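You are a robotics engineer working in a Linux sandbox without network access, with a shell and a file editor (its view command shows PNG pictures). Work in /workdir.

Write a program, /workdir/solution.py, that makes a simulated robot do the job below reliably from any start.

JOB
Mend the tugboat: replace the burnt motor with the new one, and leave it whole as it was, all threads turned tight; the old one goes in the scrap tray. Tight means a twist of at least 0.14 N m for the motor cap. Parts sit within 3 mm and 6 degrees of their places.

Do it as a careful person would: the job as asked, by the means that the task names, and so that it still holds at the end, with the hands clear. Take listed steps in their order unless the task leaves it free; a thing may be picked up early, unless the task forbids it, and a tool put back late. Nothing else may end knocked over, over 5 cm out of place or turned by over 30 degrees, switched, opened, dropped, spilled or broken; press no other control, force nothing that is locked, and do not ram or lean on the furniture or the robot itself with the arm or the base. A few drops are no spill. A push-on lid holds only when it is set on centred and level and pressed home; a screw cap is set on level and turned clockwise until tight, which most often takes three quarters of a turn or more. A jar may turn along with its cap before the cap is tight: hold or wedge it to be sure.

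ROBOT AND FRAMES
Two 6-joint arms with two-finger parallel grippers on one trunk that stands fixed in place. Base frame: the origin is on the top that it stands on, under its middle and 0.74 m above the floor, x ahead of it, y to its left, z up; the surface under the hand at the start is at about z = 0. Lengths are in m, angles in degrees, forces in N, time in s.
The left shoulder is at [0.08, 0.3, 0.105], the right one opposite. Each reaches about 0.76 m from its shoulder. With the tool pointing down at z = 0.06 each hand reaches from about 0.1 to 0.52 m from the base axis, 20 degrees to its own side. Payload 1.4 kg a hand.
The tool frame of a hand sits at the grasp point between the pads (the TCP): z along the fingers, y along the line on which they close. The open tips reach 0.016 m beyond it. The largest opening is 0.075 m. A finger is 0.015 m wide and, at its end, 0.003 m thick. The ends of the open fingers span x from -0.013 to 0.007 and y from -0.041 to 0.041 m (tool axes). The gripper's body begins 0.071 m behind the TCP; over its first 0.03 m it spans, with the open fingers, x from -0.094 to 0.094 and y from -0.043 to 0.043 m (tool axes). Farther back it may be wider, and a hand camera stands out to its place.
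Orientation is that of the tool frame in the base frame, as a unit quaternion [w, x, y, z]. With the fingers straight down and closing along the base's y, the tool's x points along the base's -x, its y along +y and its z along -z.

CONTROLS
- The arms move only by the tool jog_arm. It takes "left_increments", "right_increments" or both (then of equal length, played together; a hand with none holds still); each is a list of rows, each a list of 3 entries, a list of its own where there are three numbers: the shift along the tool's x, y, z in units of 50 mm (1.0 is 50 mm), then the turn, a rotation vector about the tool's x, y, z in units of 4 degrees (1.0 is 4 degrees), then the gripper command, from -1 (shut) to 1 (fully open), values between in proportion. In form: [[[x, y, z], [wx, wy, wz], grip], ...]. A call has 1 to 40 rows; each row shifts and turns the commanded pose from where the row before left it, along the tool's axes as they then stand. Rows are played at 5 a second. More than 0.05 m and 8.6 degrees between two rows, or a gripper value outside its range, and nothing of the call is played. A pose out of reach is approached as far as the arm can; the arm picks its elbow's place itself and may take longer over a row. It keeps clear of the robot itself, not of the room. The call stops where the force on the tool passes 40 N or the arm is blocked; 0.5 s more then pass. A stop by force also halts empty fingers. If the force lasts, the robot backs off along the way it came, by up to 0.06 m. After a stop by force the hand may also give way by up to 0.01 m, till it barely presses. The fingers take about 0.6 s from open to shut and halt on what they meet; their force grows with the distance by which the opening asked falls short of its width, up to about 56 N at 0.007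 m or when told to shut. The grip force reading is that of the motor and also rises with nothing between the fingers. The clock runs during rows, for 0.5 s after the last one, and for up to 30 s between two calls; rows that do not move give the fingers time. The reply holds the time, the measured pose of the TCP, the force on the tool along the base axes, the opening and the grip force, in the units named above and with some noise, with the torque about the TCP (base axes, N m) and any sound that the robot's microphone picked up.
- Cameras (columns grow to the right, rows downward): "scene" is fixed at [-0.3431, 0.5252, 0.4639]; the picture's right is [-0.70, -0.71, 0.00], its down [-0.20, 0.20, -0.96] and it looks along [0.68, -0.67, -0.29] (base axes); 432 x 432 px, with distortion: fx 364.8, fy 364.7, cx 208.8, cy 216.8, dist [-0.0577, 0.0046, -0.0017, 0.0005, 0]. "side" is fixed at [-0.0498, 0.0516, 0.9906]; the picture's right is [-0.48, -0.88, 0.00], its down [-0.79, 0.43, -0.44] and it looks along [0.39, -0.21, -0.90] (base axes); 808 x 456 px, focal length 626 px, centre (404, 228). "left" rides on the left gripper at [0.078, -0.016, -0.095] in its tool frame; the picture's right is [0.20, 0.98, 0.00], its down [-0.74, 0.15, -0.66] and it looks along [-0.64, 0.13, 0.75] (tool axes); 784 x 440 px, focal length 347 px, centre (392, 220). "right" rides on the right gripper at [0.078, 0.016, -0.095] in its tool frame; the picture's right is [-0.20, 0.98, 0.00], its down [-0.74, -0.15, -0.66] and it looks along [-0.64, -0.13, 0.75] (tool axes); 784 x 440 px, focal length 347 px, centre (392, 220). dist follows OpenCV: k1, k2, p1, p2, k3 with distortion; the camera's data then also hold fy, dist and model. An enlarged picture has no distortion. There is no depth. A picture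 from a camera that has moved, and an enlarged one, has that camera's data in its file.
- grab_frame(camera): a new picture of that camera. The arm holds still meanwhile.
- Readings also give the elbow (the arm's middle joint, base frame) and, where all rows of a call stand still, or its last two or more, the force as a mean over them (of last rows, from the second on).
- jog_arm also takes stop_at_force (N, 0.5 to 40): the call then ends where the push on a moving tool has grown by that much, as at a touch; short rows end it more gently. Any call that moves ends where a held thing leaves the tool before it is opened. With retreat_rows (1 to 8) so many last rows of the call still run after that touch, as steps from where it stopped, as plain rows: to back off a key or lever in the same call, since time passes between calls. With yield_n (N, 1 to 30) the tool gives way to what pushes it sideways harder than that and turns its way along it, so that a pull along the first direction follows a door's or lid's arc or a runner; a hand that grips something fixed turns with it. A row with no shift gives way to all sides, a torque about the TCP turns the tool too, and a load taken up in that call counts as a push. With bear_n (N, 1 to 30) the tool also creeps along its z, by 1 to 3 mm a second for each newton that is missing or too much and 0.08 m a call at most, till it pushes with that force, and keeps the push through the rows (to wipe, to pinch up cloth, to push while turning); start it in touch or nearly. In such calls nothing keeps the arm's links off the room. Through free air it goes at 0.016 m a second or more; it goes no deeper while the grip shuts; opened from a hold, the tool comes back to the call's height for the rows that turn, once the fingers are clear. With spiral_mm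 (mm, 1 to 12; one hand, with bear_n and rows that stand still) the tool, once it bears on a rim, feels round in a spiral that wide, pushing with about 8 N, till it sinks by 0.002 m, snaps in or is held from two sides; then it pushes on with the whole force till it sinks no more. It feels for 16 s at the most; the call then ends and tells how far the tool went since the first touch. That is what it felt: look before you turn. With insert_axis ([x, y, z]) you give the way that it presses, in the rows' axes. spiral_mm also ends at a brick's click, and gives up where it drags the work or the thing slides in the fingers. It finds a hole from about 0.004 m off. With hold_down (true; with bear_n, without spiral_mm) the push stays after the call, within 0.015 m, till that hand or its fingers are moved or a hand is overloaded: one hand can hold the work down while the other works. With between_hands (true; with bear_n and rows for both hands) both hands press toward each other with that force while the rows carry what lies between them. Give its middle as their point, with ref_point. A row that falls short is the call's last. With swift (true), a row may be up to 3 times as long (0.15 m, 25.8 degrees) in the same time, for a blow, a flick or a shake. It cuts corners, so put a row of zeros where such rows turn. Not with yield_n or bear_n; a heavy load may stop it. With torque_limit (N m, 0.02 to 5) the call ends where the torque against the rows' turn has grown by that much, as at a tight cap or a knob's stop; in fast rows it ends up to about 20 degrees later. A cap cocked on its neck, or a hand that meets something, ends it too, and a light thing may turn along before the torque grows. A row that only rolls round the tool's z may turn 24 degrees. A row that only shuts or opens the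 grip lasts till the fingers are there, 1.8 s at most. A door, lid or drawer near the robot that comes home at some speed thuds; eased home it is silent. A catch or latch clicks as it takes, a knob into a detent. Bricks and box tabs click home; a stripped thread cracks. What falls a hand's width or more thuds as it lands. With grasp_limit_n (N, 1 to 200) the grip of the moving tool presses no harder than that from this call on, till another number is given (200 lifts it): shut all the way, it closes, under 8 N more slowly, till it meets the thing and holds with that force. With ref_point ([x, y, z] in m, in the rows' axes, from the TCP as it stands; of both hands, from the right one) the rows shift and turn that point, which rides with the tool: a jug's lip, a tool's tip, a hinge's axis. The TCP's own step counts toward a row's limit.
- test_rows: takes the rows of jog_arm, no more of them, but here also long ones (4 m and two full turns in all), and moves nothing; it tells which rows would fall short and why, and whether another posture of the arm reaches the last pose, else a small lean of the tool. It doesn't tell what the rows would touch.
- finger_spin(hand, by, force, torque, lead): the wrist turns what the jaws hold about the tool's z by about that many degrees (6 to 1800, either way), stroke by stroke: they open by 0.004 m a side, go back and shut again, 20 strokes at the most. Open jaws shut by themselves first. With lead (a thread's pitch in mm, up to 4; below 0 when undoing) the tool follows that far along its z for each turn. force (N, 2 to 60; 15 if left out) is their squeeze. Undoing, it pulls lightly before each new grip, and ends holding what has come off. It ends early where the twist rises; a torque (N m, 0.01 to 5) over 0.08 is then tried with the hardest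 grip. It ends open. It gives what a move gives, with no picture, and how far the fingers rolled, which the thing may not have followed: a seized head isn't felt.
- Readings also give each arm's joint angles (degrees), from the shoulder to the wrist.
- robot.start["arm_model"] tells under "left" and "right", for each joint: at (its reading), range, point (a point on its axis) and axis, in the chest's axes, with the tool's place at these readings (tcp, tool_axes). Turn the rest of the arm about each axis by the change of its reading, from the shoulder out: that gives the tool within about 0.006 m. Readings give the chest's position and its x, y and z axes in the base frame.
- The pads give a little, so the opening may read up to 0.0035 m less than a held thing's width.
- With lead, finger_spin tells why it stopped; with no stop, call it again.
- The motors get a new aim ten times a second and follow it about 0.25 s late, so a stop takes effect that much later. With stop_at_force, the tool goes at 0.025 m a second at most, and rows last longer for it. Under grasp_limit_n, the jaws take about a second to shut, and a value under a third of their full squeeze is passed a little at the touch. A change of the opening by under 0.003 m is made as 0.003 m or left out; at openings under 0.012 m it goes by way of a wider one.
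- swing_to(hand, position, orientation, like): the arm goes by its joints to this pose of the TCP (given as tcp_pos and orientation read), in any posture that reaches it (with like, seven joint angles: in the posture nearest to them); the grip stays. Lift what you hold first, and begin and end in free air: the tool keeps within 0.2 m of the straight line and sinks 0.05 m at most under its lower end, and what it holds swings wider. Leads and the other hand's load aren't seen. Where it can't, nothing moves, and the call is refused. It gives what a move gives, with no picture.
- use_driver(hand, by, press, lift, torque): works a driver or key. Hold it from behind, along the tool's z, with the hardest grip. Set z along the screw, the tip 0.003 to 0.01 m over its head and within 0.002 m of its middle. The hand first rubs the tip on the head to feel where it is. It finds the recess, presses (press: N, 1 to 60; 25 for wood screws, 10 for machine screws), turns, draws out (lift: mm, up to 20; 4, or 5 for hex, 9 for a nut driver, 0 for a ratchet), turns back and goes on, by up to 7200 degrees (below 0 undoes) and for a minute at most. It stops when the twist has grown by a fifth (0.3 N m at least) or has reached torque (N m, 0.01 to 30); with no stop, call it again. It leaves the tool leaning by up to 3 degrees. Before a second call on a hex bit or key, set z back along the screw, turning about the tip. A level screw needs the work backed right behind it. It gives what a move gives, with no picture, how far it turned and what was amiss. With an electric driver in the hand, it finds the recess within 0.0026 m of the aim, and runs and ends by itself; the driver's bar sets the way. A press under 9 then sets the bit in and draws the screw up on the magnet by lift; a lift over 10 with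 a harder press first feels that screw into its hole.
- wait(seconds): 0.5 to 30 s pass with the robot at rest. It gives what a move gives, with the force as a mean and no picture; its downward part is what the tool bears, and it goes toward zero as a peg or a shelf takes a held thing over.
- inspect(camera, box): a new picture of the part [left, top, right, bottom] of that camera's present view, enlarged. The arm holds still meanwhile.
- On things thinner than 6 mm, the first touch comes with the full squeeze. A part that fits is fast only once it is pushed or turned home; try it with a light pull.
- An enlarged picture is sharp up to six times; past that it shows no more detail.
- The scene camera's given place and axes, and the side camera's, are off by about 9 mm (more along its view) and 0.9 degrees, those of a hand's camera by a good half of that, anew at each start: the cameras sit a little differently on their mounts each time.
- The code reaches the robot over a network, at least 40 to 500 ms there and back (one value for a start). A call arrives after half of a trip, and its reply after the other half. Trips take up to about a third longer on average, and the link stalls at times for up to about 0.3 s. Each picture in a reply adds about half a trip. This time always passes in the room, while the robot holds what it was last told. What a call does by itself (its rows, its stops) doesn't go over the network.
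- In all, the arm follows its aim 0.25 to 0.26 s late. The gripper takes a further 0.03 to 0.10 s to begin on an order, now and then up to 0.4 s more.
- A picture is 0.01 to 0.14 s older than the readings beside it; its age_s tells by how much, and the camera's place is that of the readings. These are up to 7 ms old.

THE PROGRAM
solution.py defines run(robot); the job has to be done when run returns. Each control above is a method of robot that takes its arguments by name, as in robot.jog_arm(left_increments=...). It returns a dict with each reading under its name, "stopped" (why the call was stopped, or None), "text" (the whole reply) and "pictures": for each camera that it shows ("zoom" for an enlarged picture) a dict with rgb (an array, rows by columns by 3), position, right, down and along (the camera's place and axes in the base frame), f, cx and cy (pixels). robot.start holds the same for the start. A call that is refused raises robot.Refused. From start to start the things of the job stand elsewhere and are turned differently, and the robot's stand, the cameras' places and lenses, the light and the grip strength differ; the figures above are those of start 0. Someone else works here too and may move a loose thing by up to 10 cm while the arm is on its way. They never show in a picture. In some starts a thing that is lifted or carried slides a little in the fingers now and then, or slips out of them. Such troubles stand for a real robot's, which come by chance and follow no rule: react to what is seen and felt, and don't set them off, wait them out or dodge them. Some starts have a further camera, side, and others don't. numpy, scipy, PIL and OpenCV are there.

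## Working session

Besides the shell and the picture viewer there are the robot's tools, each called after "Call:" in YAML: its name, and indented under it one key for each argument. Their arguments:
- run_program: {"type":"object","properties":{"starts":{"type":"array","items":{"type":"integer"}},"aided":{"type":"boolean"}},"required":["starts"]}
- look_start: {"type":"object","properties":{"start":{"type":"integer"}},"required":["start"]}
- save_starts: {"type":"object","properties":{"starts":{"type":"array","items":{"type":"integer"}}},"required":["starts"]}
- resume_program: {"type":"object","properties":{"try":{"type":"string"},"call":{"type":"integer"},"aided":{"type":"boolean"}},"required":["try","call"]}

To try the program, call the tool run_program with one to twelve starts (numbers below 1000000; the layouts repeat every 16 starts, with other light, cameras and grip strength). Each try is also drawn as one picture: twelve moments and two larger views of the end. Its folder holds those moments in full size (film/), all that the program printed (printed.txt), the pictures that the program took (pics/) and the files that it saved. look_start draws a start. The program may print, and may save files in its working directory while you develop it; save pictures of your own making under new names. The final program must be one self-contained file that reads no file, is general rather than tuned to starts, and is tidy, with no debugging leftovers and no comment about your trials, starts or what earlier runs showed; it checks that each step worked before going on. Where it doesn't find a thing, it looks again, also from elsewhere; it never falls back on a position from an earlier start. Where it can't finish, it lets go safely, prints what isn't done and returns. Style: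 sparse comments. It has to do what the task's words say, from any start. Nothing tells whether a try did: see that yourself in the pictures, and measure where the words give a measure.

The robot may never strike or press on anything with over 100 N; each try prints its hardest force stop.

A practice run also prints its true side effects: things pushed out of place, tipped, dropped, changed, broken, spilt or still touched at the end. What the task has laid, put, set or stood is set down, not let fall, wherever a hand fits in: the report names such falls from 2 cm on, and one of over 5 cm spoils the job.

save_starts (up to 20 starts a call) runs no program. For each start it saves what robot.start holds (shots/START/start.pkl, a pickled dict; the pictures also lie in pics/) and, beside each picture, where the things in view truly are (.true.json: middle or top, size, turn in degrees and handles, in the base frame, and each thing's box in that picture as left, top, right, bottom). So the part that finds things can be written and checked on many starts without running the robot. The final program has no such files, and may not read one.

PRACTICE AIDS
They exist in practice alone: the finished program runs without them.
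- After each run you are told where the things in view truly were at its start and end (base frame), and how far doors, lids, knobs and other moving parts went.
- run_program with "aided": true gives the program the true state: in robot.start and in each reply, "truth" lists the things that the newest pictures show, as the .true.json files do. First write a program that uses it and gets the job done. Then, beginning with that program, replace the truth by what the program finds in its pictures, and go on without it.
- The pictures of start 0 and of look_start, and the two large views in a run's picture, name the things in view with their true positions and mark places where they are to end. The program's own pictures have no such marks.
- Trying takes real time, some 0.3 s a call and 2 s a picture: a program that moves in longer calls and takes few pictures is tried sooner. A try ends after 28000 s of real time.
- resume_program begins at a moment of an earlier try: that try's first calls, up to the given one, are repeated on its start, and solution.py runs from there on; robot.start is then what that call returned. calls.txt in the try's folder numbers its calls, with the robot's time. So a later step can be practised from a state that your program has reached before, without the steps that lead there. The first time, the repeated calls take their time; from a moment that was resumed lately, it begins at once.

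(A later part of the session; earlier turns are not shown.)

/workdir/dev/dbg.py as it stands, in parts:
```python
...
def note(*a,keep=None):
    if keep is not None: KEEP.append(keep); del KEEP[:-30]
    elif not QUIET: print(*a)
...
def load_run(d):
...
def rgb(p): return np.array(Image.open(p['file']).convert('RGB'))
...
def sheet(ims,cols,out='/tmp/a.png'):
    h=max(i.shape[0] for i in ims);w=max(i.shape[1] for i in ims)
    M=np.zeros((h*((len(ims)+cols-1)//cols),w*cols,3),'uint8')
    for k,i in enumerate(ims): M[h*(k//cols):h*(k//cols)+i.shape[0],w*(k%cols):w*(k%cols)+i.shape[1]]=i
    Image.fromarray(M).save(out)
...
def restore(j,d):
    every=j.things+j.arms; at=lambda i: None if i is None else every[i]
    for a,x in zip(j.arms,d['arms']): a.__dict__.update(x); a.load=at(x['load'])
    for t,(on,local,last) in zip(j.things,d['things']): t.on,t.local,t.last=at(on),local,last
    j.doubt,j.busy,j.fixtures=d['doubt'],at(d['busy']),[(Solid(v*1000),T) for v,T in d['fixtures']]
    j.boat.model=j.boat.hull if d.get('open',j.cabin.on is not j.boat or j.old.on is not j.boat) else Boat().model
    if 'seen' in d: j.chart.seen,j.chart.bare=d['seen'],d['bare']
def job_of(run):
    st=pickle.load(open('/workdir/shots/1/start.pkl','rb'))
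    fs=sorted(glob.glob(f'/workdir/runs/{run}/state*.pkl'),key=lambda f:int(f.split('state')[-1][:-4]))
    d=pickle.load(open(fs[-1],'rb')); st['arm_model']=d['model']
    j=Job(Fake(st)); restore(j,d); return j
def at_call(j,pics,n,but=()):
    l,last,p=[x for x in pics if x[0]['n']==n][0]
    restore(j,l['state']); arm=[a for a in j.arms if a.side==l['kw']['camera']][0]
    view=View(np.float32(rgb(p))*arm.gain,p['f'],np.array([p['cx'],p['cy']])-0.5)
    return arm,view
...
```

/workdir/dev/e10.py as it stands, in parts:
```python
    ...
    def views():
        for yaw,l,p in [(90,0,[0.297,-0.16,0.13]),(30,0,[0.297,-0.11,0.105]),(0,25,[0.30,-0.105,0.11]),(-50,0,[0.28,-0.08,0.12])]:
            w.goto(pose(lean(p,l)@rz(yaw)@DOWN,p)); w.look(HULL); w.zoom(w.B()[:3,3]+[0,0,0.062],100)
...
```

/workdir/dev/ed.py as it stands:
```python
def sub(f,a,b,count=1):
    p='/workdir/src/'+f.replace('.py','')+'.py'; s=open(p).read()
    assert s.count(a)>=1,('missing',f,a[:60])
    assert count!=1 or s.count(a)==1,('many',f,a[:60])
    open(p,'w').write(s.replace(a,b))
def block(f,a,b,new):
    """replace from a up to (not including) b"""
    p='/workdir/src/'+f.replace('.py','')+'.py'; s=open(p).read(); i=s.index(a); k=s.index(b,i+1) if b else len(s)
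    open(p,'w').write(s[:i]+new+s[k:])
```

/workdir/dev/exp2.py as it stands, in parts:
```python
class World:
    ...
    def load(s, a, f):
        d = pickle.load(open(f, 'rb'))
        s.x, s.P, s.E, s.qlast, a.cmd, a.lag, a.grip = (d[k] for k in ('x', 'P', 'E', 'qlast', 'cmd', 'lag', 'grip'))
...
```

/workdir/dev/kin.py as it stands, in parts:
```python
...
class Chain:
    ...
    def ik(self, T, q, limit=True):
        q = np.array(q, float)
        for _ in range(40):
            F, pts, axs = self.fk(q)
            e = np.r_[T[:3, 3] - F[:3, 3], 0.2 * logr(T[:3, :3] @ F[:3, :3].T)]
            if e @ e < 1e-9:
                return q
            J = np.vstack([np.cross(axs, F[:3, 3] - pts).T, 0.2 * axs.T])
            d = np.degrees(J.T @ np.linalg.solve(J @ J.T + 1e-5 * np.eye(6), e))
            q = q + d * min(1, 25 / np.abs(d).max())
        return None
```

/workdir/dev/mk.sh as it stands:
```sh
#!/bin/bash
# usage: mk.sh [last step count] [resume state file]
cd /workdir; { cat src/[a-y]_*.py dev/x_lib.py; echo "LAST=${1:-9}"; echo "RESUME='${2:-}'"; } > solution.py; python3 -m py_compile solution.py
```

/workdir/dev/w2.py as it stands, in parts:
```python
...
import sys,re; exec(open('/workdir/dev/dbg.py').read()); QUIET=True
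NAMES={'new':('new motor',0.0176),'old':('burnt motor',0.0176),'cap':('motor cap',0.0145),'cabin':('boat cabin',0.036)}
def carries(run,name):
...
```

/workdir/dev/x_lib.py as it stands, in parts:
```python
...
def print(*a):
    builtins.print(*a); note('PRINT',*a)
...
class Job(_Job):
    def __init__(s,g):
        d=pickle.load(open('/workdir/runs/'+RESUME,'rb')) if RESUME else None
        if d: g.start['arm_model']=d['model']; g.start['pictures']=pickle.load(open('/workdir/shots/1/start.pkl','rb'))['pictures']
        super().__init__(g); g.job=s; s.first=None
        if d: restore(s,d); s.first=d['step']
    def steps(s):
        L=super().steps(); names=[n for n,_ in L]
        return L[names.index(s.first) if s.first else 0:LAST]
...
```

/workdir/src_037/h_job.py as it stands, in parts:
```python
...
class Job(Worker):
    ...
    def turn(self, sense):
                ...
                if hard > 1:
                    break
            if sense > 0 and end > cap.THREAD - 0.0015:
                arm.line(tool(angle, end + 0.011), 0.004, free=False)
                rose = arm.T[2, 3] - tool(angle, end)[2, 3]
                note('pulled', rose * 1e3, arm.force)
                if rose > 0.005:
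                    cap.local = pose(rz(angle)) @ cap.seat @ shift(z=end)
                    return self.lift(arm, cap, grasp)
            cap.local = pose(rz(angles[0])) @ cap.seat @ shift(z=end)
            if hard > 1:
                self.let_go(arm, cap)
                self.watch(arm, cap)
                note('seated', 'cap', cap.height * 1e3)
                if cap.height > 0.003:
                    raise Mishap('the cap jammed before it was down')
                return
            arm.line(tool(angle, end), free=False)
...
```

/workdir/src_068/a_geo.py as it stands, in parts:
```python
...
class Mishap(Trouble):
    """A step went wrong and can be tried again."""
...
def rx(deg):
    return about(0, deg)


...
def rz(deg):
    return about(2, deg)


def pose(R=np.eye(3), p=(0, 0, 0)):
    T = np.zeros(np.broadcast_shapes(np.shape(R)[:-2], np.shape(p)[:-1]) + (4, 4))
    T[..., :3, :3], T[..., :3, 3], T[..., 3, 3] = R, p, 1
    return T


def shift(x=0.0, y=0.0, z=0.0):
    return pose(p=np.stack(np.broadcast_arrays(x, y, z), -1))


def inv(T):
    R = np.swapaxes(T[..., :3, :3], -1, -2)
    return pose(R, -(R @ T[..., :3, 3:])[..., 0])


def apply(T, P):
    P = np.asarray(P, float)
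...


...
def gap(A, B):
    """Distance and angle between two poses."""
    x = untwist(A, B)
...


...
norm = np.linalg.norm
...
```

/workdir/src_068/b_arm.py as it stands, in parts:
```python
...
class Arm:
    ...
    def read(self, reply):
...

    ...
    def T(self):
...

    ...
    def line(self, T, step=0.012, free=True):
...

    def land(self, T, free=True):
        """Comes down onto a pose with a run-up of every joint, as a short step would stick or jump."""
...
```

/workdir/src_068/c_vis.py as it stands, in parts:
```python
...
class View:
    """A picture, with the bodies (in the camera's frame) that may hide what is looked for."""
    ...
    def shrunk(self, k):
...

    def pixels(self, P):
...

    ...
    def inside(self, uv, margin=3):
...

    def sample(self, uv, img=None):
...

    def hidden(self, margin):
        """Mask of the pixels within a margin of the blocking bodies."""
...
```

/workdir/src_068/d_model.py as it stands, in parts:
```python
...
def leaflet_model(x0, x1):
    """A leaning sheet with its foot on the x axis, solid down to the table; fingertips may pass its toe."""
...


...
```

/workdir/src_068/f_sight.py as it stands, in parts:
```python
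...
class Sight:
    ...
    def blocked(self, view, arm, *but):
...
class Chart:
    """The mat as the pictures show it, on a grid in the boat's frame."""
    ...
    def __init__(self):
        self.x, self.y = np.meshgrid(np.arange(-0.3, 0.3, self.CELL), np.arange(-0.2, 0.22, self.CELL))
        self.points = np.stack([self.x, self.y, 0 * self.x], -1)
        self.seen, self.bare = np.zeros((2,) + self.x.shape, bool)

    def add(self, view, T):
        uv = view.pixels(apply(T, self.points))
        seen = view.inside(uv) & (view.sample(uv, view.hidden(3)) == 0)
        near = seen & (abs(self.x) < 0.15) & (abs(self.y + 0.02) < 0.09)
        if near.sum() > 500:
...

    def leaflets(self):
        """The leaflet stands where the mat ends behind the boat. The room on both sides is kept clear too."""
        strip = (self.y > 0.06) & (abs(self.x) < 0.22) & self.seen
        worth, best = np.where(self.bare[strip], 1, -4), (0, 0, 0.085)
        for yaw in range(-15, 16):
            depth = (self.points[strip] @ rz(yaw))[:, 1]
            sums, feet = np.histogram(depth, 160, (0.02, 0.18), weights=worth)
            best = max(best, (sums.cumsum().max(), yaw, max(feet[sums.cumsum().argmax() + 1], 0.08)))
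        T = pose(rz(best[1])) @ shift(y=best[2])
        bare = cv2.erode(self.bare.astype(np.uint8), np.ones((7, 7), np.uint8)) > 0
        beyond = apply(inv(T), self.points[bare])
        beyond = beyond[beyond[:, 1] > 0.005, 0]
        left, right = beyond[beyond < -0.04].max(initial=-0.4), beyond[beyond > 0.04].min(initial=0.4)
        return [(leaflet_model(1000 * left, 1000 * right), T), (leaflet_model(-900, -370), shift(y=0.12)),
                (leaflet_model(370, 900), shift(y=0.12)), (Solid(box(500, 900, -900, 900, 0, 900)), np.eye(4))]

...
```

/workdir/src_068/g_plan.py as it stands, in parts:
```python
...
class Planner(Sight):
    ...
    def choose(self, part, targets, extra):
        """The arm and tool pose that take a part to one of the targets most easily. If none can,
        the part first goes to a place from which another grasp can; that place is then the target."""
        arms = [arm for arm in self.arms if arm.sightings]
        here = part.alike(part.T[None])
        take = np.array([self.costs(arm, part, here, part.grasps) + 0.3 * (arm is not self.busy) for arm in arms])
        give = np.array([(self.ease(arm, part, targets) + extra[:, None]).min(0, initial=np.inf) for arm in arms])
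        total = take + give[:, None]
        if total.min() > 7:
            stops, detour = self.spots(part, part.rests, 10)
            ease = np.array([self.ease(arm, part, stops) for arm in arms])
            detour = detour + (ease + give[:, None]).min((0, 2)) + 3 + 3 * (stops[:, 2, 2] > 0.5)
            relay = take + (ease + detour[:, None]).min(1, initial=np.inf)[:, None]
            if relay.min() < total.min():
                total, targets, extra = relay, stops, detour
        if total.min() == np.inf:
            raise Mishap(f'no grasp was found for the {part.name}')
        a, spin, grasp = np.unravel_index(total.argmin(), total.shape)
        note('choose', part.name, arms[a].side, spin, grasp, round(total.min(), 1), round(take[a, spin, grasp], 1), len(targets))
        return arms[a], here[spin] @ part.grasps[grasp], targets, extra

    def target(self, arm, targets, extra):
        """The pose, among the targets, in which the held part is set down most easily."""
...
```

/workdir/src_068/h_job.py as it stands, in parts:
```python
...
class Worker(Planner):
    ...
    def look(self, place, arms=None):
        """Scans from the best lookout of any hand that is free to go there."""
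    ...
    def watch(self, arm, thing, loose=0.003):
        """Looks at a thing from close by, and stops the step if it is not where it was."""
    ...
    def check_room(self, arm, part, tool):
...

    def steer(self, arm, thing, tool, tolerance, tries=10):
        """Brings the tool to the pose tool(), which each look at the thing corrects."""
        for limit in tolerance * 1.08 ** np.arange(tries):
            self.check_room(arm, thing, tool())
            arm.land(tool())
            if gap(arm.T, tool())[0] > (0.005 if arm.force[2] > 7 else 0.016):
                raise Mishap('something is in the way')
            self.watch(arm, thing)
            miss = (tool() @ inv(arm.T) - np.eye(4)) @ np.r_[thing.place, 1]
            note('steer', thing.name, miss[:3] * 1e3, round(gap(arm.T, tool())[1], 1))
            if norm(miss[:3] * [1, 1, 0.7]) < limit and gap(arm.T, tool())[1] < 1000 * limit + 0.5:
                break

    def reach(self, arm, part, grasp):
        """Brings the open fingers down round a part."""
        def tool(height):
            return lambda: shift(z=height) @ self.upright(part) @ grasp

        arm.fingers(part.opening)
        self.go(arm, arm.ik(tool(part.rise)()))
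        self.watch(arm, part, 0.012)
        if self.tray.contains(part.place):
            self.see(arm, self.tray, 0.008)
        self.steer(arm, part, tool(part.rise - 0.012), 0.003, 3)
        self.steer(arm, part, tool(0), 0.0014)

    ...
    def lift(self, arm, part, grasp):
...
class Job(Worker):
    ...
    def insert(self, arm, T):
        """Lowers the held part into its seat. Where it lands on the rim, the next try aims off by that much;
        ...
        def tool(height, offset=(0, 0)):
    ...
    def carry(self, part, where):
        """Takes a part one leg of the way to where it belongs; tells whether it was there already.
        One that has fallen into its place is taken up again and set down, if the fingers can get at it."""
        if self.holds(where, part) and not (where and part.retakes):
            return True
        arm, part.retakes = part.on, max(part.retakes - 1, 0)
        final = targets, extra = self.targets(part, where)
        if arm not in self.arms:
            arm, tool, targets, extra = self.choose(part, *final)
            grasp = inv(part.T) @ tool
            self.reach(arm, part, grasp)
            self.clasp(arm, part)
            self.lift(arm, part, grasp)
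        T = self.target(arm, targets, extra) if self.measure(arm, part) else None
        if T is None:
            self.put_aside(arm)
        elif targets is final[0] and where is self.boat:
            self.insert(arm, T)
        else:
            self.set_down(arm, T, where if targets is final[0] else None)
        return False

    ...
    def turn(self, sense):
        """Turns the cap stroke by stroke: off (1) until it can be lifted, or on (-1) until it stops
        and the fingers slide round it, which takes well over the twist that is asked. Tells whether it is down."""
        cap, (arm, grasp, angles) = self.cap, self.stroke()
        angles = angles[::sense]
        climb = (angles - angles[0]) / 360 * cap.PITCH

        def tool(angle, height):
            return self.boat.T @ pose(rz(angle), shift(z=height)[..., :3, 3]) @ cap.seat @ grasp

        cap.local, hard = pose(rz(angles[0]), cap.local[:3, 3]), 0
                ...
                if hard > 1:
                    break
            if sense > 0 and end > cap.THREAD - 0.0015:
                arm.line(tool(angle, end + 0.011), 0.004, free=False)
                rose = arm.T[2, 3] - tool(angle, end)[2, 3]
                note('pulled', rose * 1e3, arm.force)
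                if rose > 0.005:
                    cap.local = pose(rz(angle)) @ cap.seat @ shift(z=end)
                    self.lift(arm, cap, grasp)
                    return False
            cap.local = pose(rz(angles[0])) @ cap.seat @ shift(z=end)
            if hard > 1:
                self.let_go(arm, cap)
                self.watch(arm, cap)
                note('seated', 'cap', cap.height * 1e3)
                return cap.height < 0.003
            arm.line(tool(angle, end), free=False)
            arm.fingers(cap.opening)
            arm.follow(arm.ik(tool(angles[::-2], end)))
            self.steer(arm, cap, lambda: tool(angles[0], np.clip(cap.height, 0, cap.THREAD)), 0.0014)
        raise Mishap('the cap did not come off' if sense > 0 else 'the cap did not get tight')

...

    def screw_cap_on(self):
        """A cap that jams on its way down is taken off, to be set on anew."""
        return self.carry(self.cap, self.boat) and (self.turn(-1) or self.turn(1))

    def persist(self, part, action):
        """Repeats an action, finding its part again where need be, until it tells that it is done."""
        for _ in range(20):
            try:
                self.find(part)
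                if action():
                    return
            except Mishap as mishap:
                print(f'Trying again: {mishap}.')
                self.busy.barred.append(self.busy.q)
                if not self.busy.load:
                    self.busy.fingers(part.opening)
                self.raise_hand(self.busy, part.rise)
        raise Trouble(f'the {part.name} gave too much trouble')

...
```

View /tmp/a.png

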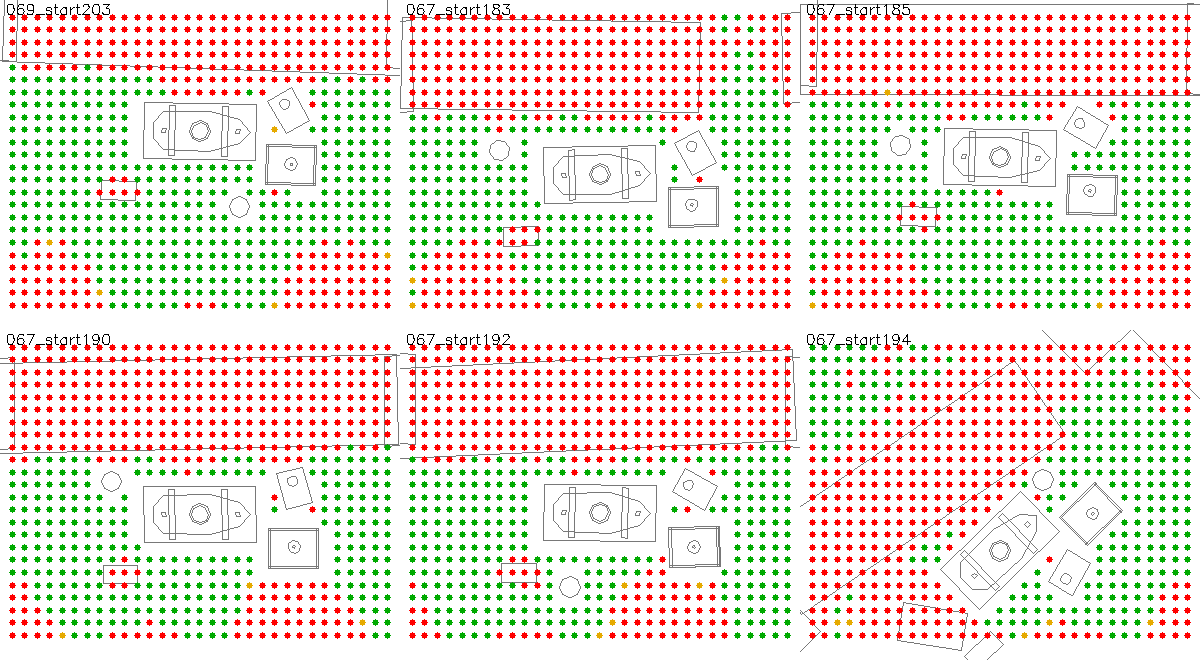

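```bash
cd /workdir; python3 - <<'EOF'
import sys; sys.path.insert(0,'dev')
from ed import *
block('h_job','    def steer(','    def reach(','''    def steer(self, arm, thing, tool, tolerance, tries):
        """Brings the tool to the pose tool(), which each look at the thing corrects; tells whether it got there."""
        for limit in tolerance * np.minimum(1.08 ** np.arange(tries), 2):
            self.check_room(arm, thing, tool())
            arm.land(tool())
            if gap(arm.T, tool())[0] > (0.005 if arm.force[2] > 7 else 0.016):
                raise Mishap('something is in the way')
            self.watch(arm, thing)
            miss = (tool() @ inv(arm.T) - np.eye(4)) @ np.r_[thing.place, 1]
            note('steer', thing.name, miss[:3] * 1e3, round(gap(arm.T, tool())[1], 1))
            if norm(miss[:3] * [1, 1, 0.7]) < limit and gap(arm.T, tool())[1] < 1000 * limit + 0.5:
                return True
        return False

    def settle(self, arm, part, tool):
        if not self.steer(arm, part, tool, 0.0014, 16):
            raise Mishap(f'the fingers did not settle round the {part.name}')

''')
sub('h_job',"self.steer(arm, part, tool(0), 0.0014)","self.settle(arm, part, tool(0))")
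sub('h_job',"self.steer(arm, cap, lambda: tool(angles[0], np.clip(cap.height, 0, cap.THREAD)), 0.0014)","self.settle(arm, cap, lambda: tool(angles[0], np.clip(cap.height, 0, cap.THREAD)))")
sub('h_job',"which takes well over the twist that is asked. Tells whether it is down.","which takes well over the twist that is asked.")
sub('h_job',"""                    self.lift(arm, cap, grasp)
                    return False
""","""                    return self.lift(arm, cap, grasp)
""")
sub('h_job',"""                return cap.height < 0.003
""","""                return
""")
block('h_job','    def screw_cap_on(','    def persist(','''    def screw_cap_on(self):
        """A cap that stops short is turned once more; one that has jammed is taken off, to be set on anew."""
        if not self.carry(self.cap, self.boat):
            return False
        self.turn(-1)
        if self.cap.height > 0.001:
            self.turn(-1)
        if self.cap.height > 0.002:
            self.turn(1)
        return self.cap.on is self.boat

''')
EOF
ls shots | sort -n | tr '\n' ' '; cat > /tmp/l.py <<'EOF'
exec(open('/workdir/dev/dbg.py').read()); QUIET=True
import sys
ims=[]
X,S=np.meshgrid(np.arange(-0.44,0.44,0.002),np.arange(0.16,-0.02,-0.002))
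for run in sys.argv[1:]:
    n=int(run.split('start')[1]); j=job_of(run); fx=j.fixtures[0][1]; boat=j.boat.T
    log,pics=load_run(run); tr=[]
    for f in glob.glob(f'/workdir/shots/{n%16}/pics/*.true.json'): tr+=[t for t in json.load(open(f))['things'] if t['name']=='leaflet']
    xs=[apply(inv(boat@fx),t['centre']) for t in tr]; c=min(xs,key=lambda x:abs(x[0])) if xs else np.zeros(3); print(run,c*1e3)
    acc=np.zeros(X.shape+(3,),'uint8'); k=0
    for l,last,p in pics:
        if l['name']!='grab_frame' or l['n']>26 or l['state']['things'][0][1] is None: continue
        arm,view=at_call(j,pics,l['n']); j.fixtures=[]; j.blocked(view,arm)
        P=np.stack([X,np.where(S>0,S*0.5,S),np.maximum(S,0)*0.866],-1)
        uv=view.pixels(apply(inv(arm.camera)@j.boat.T@fx,P)); ok=view.inside(uv)&(view.sample(uv,view.hidden(3))==0)
        im=(np.clip(view.sample(uv),0,1)*255).astype('uint8'); new=ok&(acc.sum(-1)==0); acc[new]=im[new]
    for e in (-0.21,0.21): cv2.line(acc,(int((c[0]+e+0.44)/0.002),0),(int((c[0]+e+0.44)/0.002),12),(255,0,255),2)
    ims.append(acc)
sheet(ims,3)
EOF
python3 /tmp/l.py $(cd runs; ls -d 067_* 066_*)
```

```text
0 1 2 3 4 5 6 7 8 9 10 11 12 13 14 15 16 17 18 19 20 21 22 23 24 25 26 27 28 29 30 31 066_start170 [-92.43  94.94 132.99]
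066_start171 [ 64.33  96.8  132.99]
066_start173 [-91.45 102.77 132.97]
066_start174 [ 16.7  103.64 133.08]
066_start176 [-11.06  99.74 132.99]
066_start177 [-106.96   93.37  133.07]
066_start178 [ 15.17 102.49 133.  ]
066_start179 [ 83.15 101.05 132.97]
066_start180 [-70.3  108.67 132.97]
066_start181 [-62.17  77.72 133.  ]
066_start182 [101.67  90.7  133.02]
066_start184 [ 53.14 127.67 133.01]
067_start183 [-19.33  83.32 133.06]
067_start185 [-40.21  97.44 133.01]
067_start186 [-92.58  96.59 133.01]
067_start187 [ 63.02  95.99 132.97]
067_start188 [ 47.52  91.57 132.96]
067_start189 [-91.33 101.76 132.96]
067_start190 [ 17.11 103.7  133.08]
067_start191 [151.13  90.55 132.99]
067_start192 [ -9.79 100.64 133.01]
067_start193 [-104.31   96.3   133.04]
067_start194 [ 10.65 100.69 133.  ]
067_start195 [ 81.4  100.26 132.99]
```

View /tmp/a.png

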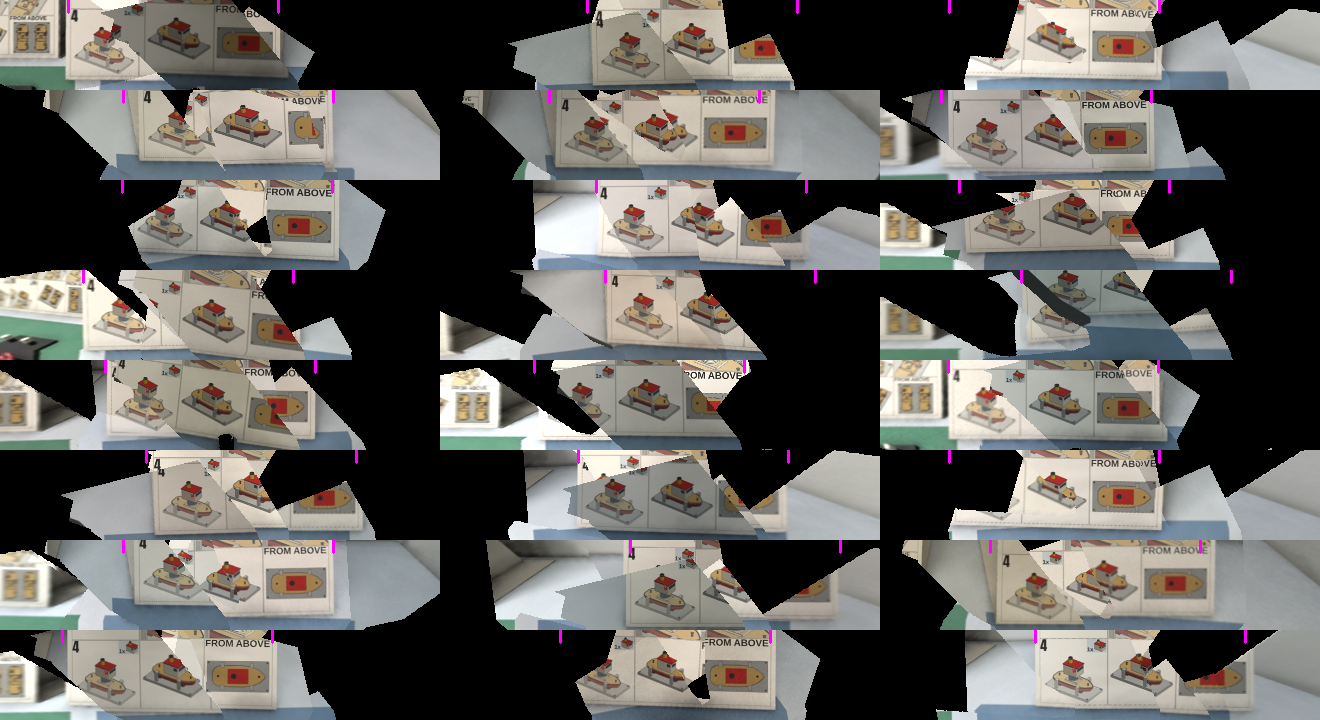

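```bash
cd /workdir; python3 - <<'EOF'
import sys; sys.path.insert(0,'dev')
from ed import *
sub('f_sight',"""        self.seen, self.bare = np.zeros((2,) + self.x.shape, bool)

    def add(self, view, T):
""","""        self.seen, self.bare = np.zeros((2,) + self.x.shape, bool)
        self.views = []

    def add(self, view, T):
        self.views = self.views[-15:] + [(view.shrunk(2), T)]
""")
sub('f_sight',"""    def leaflets(self):
""","""    def past_drawings(self, foot):
        \"\"\"Places along the leaflet's foot that lie too far past its coloured drawings to be part of it.\"\"\"
        x, up = np.meshgrid(np.arange(-0.4, 0.4, self.CELL), np.arange(0.04, 0.1, self.CELL))
        seen, drawn = np.zeros((2,) + x.shape, bool)
        for view, T in self.views:
            uv = view.pixels(apply(T @ foot @ pose(rx(60)), np.stack([x, up, 0 * x], -1)))
            shown = view.inside(uv) & (view.sample(uv, view.hidden(2)) == 0)
            red, _, blue = np.moveaxis(view.sample(uv), -1, 0)
            seen, drawn = seen | shown, drawn | shown & (red > 1.5 * blue + 0.02)
        blank = np.convolve((seen.mean(0) > 0.8) & ~drawn.any(0), np.ones(37), 'same') == 37
        return x[0, blank] + 18 * self.CELL * np.sign(x[0, blank])

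    def leaflets(self):
""")
sub('f_sight',"beyond = beyond[beyond[:, 1] > 0.005, 0]","beyond = np.r_[beyond[beyond[:, 1] > 0.005, 0], self.past_drawings(T)]")
sub('g_plan',"""            raise Mishap(f'no grasp was found for the {part.name}')
""","""            return None
""")
sub('g_plan',"""The arm and tool pose that take a part to one of the targets most easily. If none can,
        the part first goes to a place from which another grasp can; that place is then the target.""","""The arm and tool pose, if any, that take a part to one of the targets most easily. If none can at once,
        the part first goes to a place from which another grasp can; that place is then the target.""")
sub('h_job',"""            arm, tool, targets, extra = self.choose(part, *final)
""","""            choice = self.choose(part, *final)
            if choice is None:
                self.look(part.place * [1, 1, 0])
                raise Mishap(f'no grasp was found for the {part.name}')
            arm, tool, targets, extra = choice
""")
EOF
cat > /tmp/l.py <<'EOF'
exec(open('/workdir/dev/dbg.py').read()); QUIET=True
import sys
for run in sys.argv[1:]:
    n=int(run.split('start')[1]); j=job_of(run); boat=j.boat.T
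    log,pics=load_run(run); tr=[]; j.chart=Chart()
    for k in (n%16,n%16+16):
        for f in glob.glob(f'/workdir/shots/{k}/pics/*.true.json'): tr+=[t for t in json.load(open(f))['things'] if t['name']=='leaflet' or t['name']=='boat cabin']
    cab=[t for t in tr if t['name']=='boat cabin'][0]; B=pose(rz(cab['yaw']),np.multiply(cab['centre'],[1,1,0]))
    t=min((t for t in tr if t['name']=='leaflet'),key=lambda t:abs(apply(inv(B),t['centre'])[0])); Lf=inv(B)@pose(rz(t['yaw']),np.multiply(t['centre'],[1,1,0]))
    end=min(int(f.split('state')[-1][:-4]) for f in glob.glob(f'/workdir/runs/{run}/state*.pkl') if not f.endswith('state0.pkl'))
    for i,(l,last,p) in enumerate(pics):
        if l['name']!='grab_frame' or l['n']>end or l['state']['things'][0][1] is None: continue
        arm,view=at_call(j,pics,l['n'])
        nxt=pics[i+1][0]['state']; restore(j,nxt); arm.q=l['state']['arms'][j.arms.index(arm)]['q']
        view=View(np.float32(rgb(p))*arm.gain,view.f,view.c)
        if arm.T[2,3]<0.15: continue
        j.fixtures=[]; j.chart.add(j.blocked(view,arm),inv(arm.camera)@j.boat.T)
    s,T=j.chart.leaflets()[0]; j.chart.views=[]; s0,_=j.chart.leaflets()[0]
    E=apply(inv(T)@Lf,[[-0.21,-0.096,0],[-0.21,0.096,0],[0.21,-0.096,0],[0.21,0.096,0]])[:,0]
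    m=lambda s:(np.array([E[:2].min()-s.v[:,0].min(),s.v[:,0].max()-E[2:].max()])*1e3).round()
    print(run,'margins',m(s),'before',m(s0))
EOF
python3 /tmp/l.py $(cd runs; ls -d 051_* 052_* 064_* 067_* 066_* 069_*)
```

```text
051_start122 margins [99. 10.] before [99. 10.]
051_start123 margins [17. 51.] before [261. 119.]
051_start124 margins [217. 163.] before [217. 163.]
051_start125 margins [16.  6.] before [100.   6.]
051_start126 margins [-15.  42.] before [181. 184.]
051_start127 margins [26. 50.] before [326.  50.]
051_start128 margins [-8. 43.] before [ -8. 199.]
051_start129 margins [-97. 133.] before [ 87. 293.]
051_start130 margins [-150.   41.] before [-150.  155.]
051_start131 margins [ 17. 107.] before [273. 107.]
051_start136 margins [-105.  135.] before [235. 135.]
051_start152 margins [-107.  135.] before [235. 135.]
052_start132 margins [119.  91.] before [119. 255.]
052_start133 margins [136. 240.] before [136. 240.]
052_start134 margins [16. 93.] before [284.  93.]
052_start135 margins [160. 216.] before [160. 216.]
052_start137 margins [-96. 228.] before [152. 228.]
052_start138 margins [21. 11.] before [97. 11.]
052_start139 margins [ 21. 119.] before [261. 119.]
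052_start140 margins [-97. 157.] before [219. 157.]
052_start141 margins [19.  9.] before [99.  9.]
052_start142 margins [ 14. 119.] before [202. 175.]
052_start143 margins [24. 50.] before [326.  50.]
052_start144 margins [-4. 45.] before [ -4. 197.]
064_start160 margins [ 5. 71.] before [  5. 197.]
064_start161 margins [ 92. 282.] before [ 92. 282.]
064_start163 margins [  19. -253.] before [273. 107.]
064_start164 margins [124. 253.] before [124. 253.]
064_start165 margins [-99. 242.] before [131. 242.]
064_start166 margins [ -49. -259.] before [-49.  83.]
064_start167 margins [-98.  14.] before [160.  14.]
064_start168 margins [-107.  135.] before [235. 135.]
064_start169 margins [152. 228.] before [152. 228.]
064_start172 margins [ 17. 157.] before [219. 157.]
064_start175 margins [26. 50.] before [326.  50.]
066_start170 margins [23.  9.] before [97.  9.]
066_start171 margins [ 31. 119.] before [261. 119.]
066_start173 margins [100.   6.] before [100.   6.]
066_start174 margins [ 7. 42.] before [181. 184.]
066_start176 margins [-6. 45.] before [ -6. 199.]
066_start177 margins [-97. 293.] before [ 87. 293.]
066_start178 margins [205.  45.] before [205. 165.]
066_start179 margins [ 19. 107.] before [273. 107.]
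066_start180 margins [124. 253.] before [124. 253.]
066_start181 margins [131. 242.] before [131. 242.]
066_start182 margins [-49.  83.] before [-49.  83.]
066_start184 margins [235. 135.] before [235. 135.]
067_start183 margins [162.   7.] before [162.   7.]
067_start185 margins [-96. 228.] before [152. 228.]
067_start186 margins [21.  9.] before [97.  9.]
067_start187 margins [ 25. 119.] before [261. 119.]
067_start188 margins [ 19. 157.] before [219. 157.]
067_start189 margins [100.   6.] before [100.   6.]
067_start190 margins [14. 49.] before [202. 175.]
067_start191 margins [24. 50.] before [326.  50.]
067_start192 margins [-5. 47.] before [ -5. 197.]
067_start193 margins [ 92. 282.] before [ 92. 282.]
067_start194 margins [203.   9.] before [203.   9.]
067_start195 margins [  19. -253.] before [273. 107.]
069_start203 margins [ 23. 119.] before [261. 119.]
```

```bash
cd /workdir; python3 - <<'EOF'
import sys; sys.path.insert(0,'dev')
from ed import *
sub('f_sight',"np.ones(37), 'same') == 37","np.ones(55), 'same') == 55")
sub('f_sight',"x[0, blank] + 18 * self.CELL * np.sign(x[0, blank])","x[0, blank] + 0.02 * np.sign(x[0, blank])")
s=open('/tmp/l.py').read()
s=s.replace("boat=j.boat.T\n","boat=j.boat.T; real=j.fixtures[0]\n").replace("'before',m(s0))","'before',m(s0),'run',m(real[0]))")
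s=s.replace("    s,T=j.chart.leaflets()[0];","    im=np.stack([j.chart.seen*120+j.chart.bare*135]*3,-1).astype('uint8')[::-1].copy(); cv2.putText(im,run,(5,14),0,0.5,(255,255,0)); ims.append(im)\n    s,T=j.chart.leaflets()[0];").replace("import sys\n","import sys; ims=[]\n")+"sheet([i for i,r in zip(ims,sys.argv[1:]) if int(r[-3:]) in (130,166,182,163,195,128,176,126)],4)\n"
open('/tmp/l.py','w').write(s)
EOF
python3 /tmp/l.py $(cd runs; ls -d 051_* 052_* 064_* 067_* 066_* 069_*)
```

```text
051_start122 margins [99. 10.] before [99. 10.] run [99.  2.]
051_start123 margins [19. 53.] before [261. 119.] run [261. 119.]
051_start124 margins [217. 163.] before [217. 163.] run [217. 163.]
051_start125 margins [18.  6.] before [100.   6.] run [100.   6.]
051_start126 margins [-13.  44.] before [181. 184.] run [181. 184.]
051_start127 margins [28. 50.] before [326.  50.] run [326.  50.]
051_start128 margins [-8. 45.] before [ -8. 199.] run [  4. 199.]
051_start129 margins [ 87. 135.] before [ 87. 293.] run [ 87. 293.]
051_start130 margins [-150.  155.] before [-150.  155.] run [-150.  155.]
051_start131 margins [195. 107.] before [273. 107.] run [273. 107.]
051_start136 margins [235. 135.] before [235. 135.] run [235. 135.]
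051_start152 margins [235. 135.] before [235. 135.] run [235. 135.]
052_start132 margins [119.  93.] before [119. 255.] run [119. 255.]
052_start133 margins [136. 240.] before [136. 240.] run [136. 240.]
052_start134 margins [18. 93.] before [284.  93.] run [284.  93.]
052_start135 margins [160. 216.] before [160. 216.] run [160. 216.]
052_start137 margins [152. 228.] before [152. 228.] run [152. 228.]
052_start138 margins [97. 11.] before [97. 11.] run [97.  9.]
052_start139 margins [ 23. 119.] before [261. 119.] run [261. 119.]
052_start140 margins [163. 157.] before [219. 157.] run [219. 157.]
052_start141 margins [21.  9.] before [99.  9.] run [99.  9.]
052_start142 margins [ 16. 121.] before [202. 175.] run [202. 175.]
052_start143 margins [26. 50.] before [326.  50.] run [326.  50.]
052_start144 margins [-4. 47.] before [ -4. 197.] run [ 11. 197.]
064_start160 margins [ 5. 73.] before [  5. 197.] run [  5. 197.]
064_start161 margins [ 92. 282.] before [ 92. 282.] run [ 92. 282.]
064_start163 margins [273. 107.] before [273. 107.] run [273. 107.]
064_start164 margins [124. 253.] before [124. 253.] run [124. 253.]
064_start165 margins [131. 242.] before [131. 242.] run [131. 242.]
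064_start166 margins [-49.  83.] before [-49.  83.] run [-49.  83.]
064_start167 margins [160.  14.] before [160.  14.] run [160.  14.]
064_start168 margins [235. 135.] before [235. 135.] run [235. 135.]
064_start169 margins [152. 228.] before [152. 228.] run [152. 228.]
064_start172 margins [ 19. 157.] before [219. 157.] run [219. 157.]
064_start175 margins [28. 50.] before [326.  50.] run [326.  50.]
066_start170 margins [97.  9.] before [97.  9.] run [97.  7.]
066_start171 margins [ 33. 119.] before [261. 119.] run [261. 119.]
066_start173 margins [100.   6.] before [100.   6.] run [100.   6.]
066_start174 margins [ 9. 44.] before [181. 184.] run [181. 184.]
066_start176 margins [-6. 47.] before [ -6. 199.] run [  2. 199.]
066_start177 margins [ 87. 293.] before [ 87. 293.] run [ 87. 293.]
066_start178 margins [205. 165.] before [205. 165.] run [205. 165.]
066_start179 margins [ 21. 107.] before [273. 107.] run [273. 107.]
066_start180 margins [124. 253.] before [124. 253.] run [124. 253.]
066_start181 margins [131. 242.] before [131. 242.] run [131. 242.]
066_start182 margins [-49.  83.] before [-49.  83.] run [-49.  83.]
066_start184 margins [235. 135.] before [235. 135.] run [235. 135.]
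067_start183 margins [162.   7.] before [162.   7.] run [162.   7.]
067_start185 margins [152. 228.] before [152. 228.] run [152. 228.]
067_start186 margins [97.  9.] before [97.  9.] run [97.  9.]
067_start187 margins [ 27. 119.] before [261. 119.] run [261. 119.]
067_start188 margins [ 21. 157.] before [219. 157.] run [219. 157.]
067_start189 margins [100.   6.] before [100.   6.] run [100.   6.]
067_start190 margins [16. 51.] before [202. 175.] run [202. 175.]
067_start191 margins [26. 50.] before [326.  50.] run [326.  50.]
067_start192 margins [-5. 49.] before [ -5. 197.] run [179. 197.]
067_start193 margins [ 92. 282.] before [ 92. 282.] run [ 92. 282.]
067_start194 margins [203.   9.] before [203.   9.] run [203.   9.]
067_start195 margins [ 21. 107.] before [273. 107.] run [273. 107.]
069_start203 margins [ 25. 119.] before [261. 119.] run [261. 119.]
```

View /tmp/a.png

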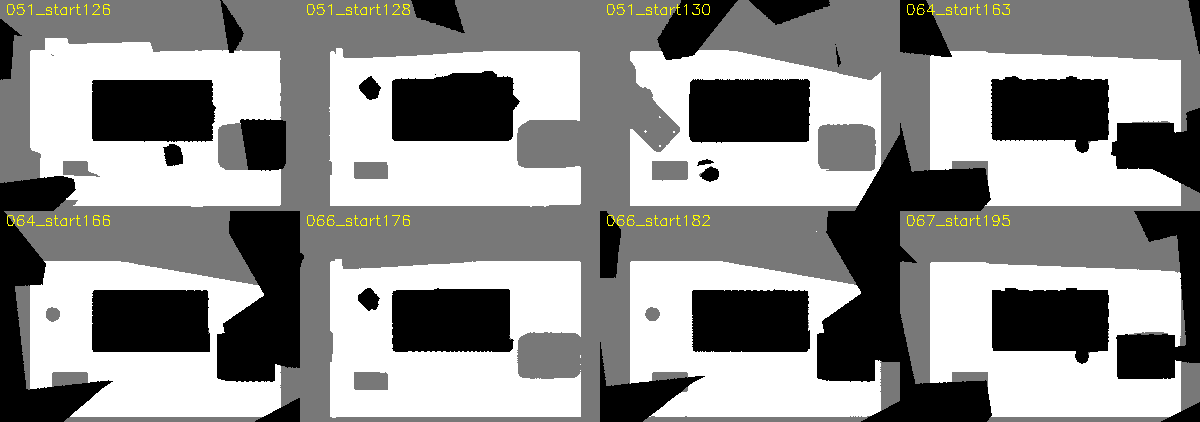

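```bash
cd /workdir; python3 - <<'EOF'
import sys; sys.path.insert(0,'dev')
from ed import *
block('f_sight','    def past_drawings(','    def leaflets(','''    def drawings(self, foot):
        """Places along the leaflet's foot, whether its slope was seen above each, and whether it is drawn on there."""
        x, up = np.meshgrid(np.arange(-0.4, 0.4, self.CELL), np.arange(0.04, 0.1, self.CELL))
        seen, drawn = np.zeros((2,) + x.shape, bool)
        for view, T in self.views:
            uv = view.pixels(apply(T @ foot @ pose(rx(60)), np.stack([x, up, 0 * x], -1)))
            shown = view.inside(uv) & (view.sample(uv, view.hidden(2)) == 0)
            red, _, blue = np.moveaxis(view.sample(uv), -1, 0)
            seen, drawn = seen | shown, drawn | shown & (red > 1.5 * blue + 0.02)
        return x[0], seen.mean(0) > 0.8, drawn.any(0)

    def ends(self, foot):
        """The leaflet ends where the mat shows behind its foot, or well past its last drawing."""
        bare = cv2.erode(self.bare.astype(np.uint8), np.ones((7, 7), np.uint8)) > 0
        mat = apply(inv(foot), self.points[bare])
        x, seen, drawn = self.drawings(foot)
        blank = x[np.convolve(seen & ~drawn, np.ones(55), 'same') == 55]
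        beyond = np.r_[mat[mat[:, 1] > 0.005, 0], blank + 0.03 * np.sign(blank)]
        beyond = beyond[abs(beyond[:, None] - x[drawn]).min(1, initial=1) > 0.05]
        return np.array([beyond[beyond < -0.04].max(initial=-0.4), beyond[beyond > 0.04].min(initial=0.4)])

''')
block('f_sight',"        bare = cv2.erode(self.bare.astype(np.uint8), np.ones((7, 7), np.uint8)) > 0\n        beyond = apply","                (leaflet_model(370, 900)","""        return [(leaflet_model(*1000 * self.ends(T)), T), (leaflet_model(-900, -370), shift(y=0.12)),
""")
EOF
sed -n '/def leaflets/,/def clutter/p' src/f_sight.py; python3 /tmp/l.py $(cd runs; ls -d 051_* 052_* 064_* 067_* 066_* 069_*) | cut -d' ' -f1-7 | sed 's/before.*//' | paste - - -
```

```text
    def leaflets(self):
        """The leaflet stands where the mat ends behind the boat. The room on both sides is kept clear too."""
        strip = (self.y > 0.06) & (abs(self.x) < 0.22) & self.seen
        worth, best = np.where(self.bare[strip], 1, -4), (0, 0, 0.085)
        for yaw in range(-15, 16):
            depth = (self.points[strip] @ rz(yaw))[:, 1]
            sums, feet = np.histogram(depth, 160, (0.02, 0.18), weights=worth)
            best = max(best, (sums.cumsum().max(), yaw, max(feet[sums.cumsum().argmax() + 1], 0.08)))
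        T = pose(rz(best[1])) @ shift(y=best[2])
        return [(leaflet_model(*1000 * self.ends(T)), T), (leaflet_model(-900, -370), shift(y=0.12)),
                (leaflet_model(370, 900), shift(y=0.12)), (Solid(box(500, 900, -900, 900, 0, 900)), np.eye(4))]

    def clutter(self, boat, known):
051_start122 margins [99. 22.] 	051_start123 margins [29. 63.] 	051_start124 margins [217. 163.] 
051_start125 margins [28. 22.] 	051_start126 margins [-3. 54.] 	051_start127 margins [38. 50.] 
051_start128 margins [-8. 55.] 	051_start129 margins [ 87. 145.] 	051_start130 margins [-134.  155.] 
051_start131 margins [205. 107.] 	051_start136 margins [235. 135.] 	051_start152 margins [235. 135.] 
052_start132 margins [119. 103.] 	052_start133 margins [136. 240.] 	052_start134 margins [28. 93.] 
052_start135 margins [160. 216.] 	052_start137 margins [152. 228.] 	052_start138 margins [97. 17.] 
052_start139 margins [ 33. 119.] 	052_start140 margins [173. 157.] 	052_start141 margins [31. 22.] 
052_start142 margins [ 26. 131.] 	052_start143 margins [36. 50.] 	052_start144 margins [-4. 57.] 
064_start160 margins [ 5. 83.] 	064_start161 margins [ 92. 282.] 	064_start163 margins [273. 107.] 
064_start164 margins [124. 253.] 	064_start165 margins [131. 242.] 	064_start166 margins [24. 83.] 
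064_start167 margins [160.  14.] 	064_start168 margins [235. 135.] 	064_start169 margins [152. 228.] 
064_start172 margins [ 29. 157.] 	064_start175 margins [38. 50.] 	066_start170 margins [97. 27.] 
066_start171 margins [ 43. 119.] 	066_start173 margins [100.  24.] 	066_start174 margins [19. 54.] 
066_start176 margins [-6. 57.] 	066_start177 margins [ 87. 293.] 	066_start178 margins [205. 165.] 
066_start179 margins [ 31. 107.] 	066_start180 margins [124. 253.] 	066_start181 margins [131. 242.] 
066_start182 margins [36. 83.] 	066_start184 margins [235. 135.] 	067_start183 margins [162.  21.] 
067_start185 margins [152. 228.] 	067_start186 margins [97. 27.] 	067_start187 margins [ 37. 119.] 
067_start188 margins [ 31. 157.] 	067_start189 margins [100.  24.] 	067_start190 margins [26. 61.] 
067_start191 margins [36. 50.] 	067_start192 margins [-5. 59.] 	067_start193 margins [ 92. 282.] 
067_start194 margins [203. 170.] 	067_start195 margins [ 31. 107.] 	069_start203 margins [ 35. 119.] 
```

```bash
cd /workdir; python3 - <<'EOF'
p='dev/x_lib.py'; s=open(p).read()
s=s.replace("if d: restore(s,d); s.first=d['step']","""if d:
            restore(s,d); s.first=d['step']
            for a in s.arms: off=a.aim-a.q; a.read(g.start); a.aim=a.q+off""")
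open(p,'w').write(s)
EOF
dev/mk.sh 9 069_start203/state253.pkl; echo ok
```

```text
ok
```

Call:
resume_program:
  try: "068_start203"
  call: 273

```text
start 203: the program ran to its end; ended at 1077 s after 321 calls; force stops 0; side effects: none; picture: runs/070_start203/film.png
truly, at the start (base frame, m): new motor middle [0.375, 0.164, 0.018], turned -129.0 degrees; boat cabin middle [0.397, -0.01, 0.08], turned -90.0 degrees; scrap tray top [0.327, -0.195, 0.004], turned -90.0 degrees; drive link middle [0.424, 0.382, 0.017], turned -90.0 degrees; push pin middle [0.457, 0.381, 0.017], turned -90.0 degrees; drive motor middle [0.344, 0.38, 0.008], turned -94.0 degrees; link stand middle [0.437, 0.408, 0.009], turned -90.0 degrees; scrap tray middle [0.327, -0.195, 0.011], turned -90.0 degrees; drive link middle [0.424, 0.436, 0.017], turned -90.0 degrees; drive cover middle [0.267, 0.34, 0.006], turned -87.0 degrees; push pin middle [0.457, 0.435, 0.017], turned -90.0 degrees; drive motor middle [0.344, 0.44, 0.008], turned -84.0 degrees; motor stand middle [0.277, 0.15, 0.006], turned -90.0 degrees; drive cover middle [0.267, 0.43, 0.006], turned -94.0 degrees; leaflet middle [0.602, -0.085, 0.133], turned -91.0 degrees; leaflet middle [0.631, 0.58, 0.133], turned -90.0 degrees
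truly, at the end (base frame, m): new motor middle [0.397, -0.01, 0.063], turned -113.0 degrees; motor cap middle [0.397, -0.01, 0.071], turned -110.0 degrees; boat cabin middle [0.397, -0.01, 0.08], turned -90.0 degrees; burnt motor middle [0.333, -0.196, 0.022], turned -136.0 degrees; scrap tray top [0.331, -0.194, 0.004], turned -90.0 degrees; drive cover middle [0.267, 0.34, 0.006], turned -87.0 degrees; drive cover middle [0.267, 0.43, 0.006], turned -94.0 degrees; scrap tray middle [0.331, -0.194, 0.011], turned -90.0 degrees; motor stand middle [0.277, 0.15, 0.006], turned -90.0 degrees; drive motor middle [0.344, 0.44, 0.008], turned -84.0 degrees; drive link middle [0.424, 0.382, 0.017], turned -90.0 degrees; link stand middle [0.437, 0.408, 0.009], turned -90.0 degrees; leaflet middle [0.602, -0.085, 0.133], turned -91.0 degrees
Trying again: the new motor is not where it was.
The tugboat is mended.
```

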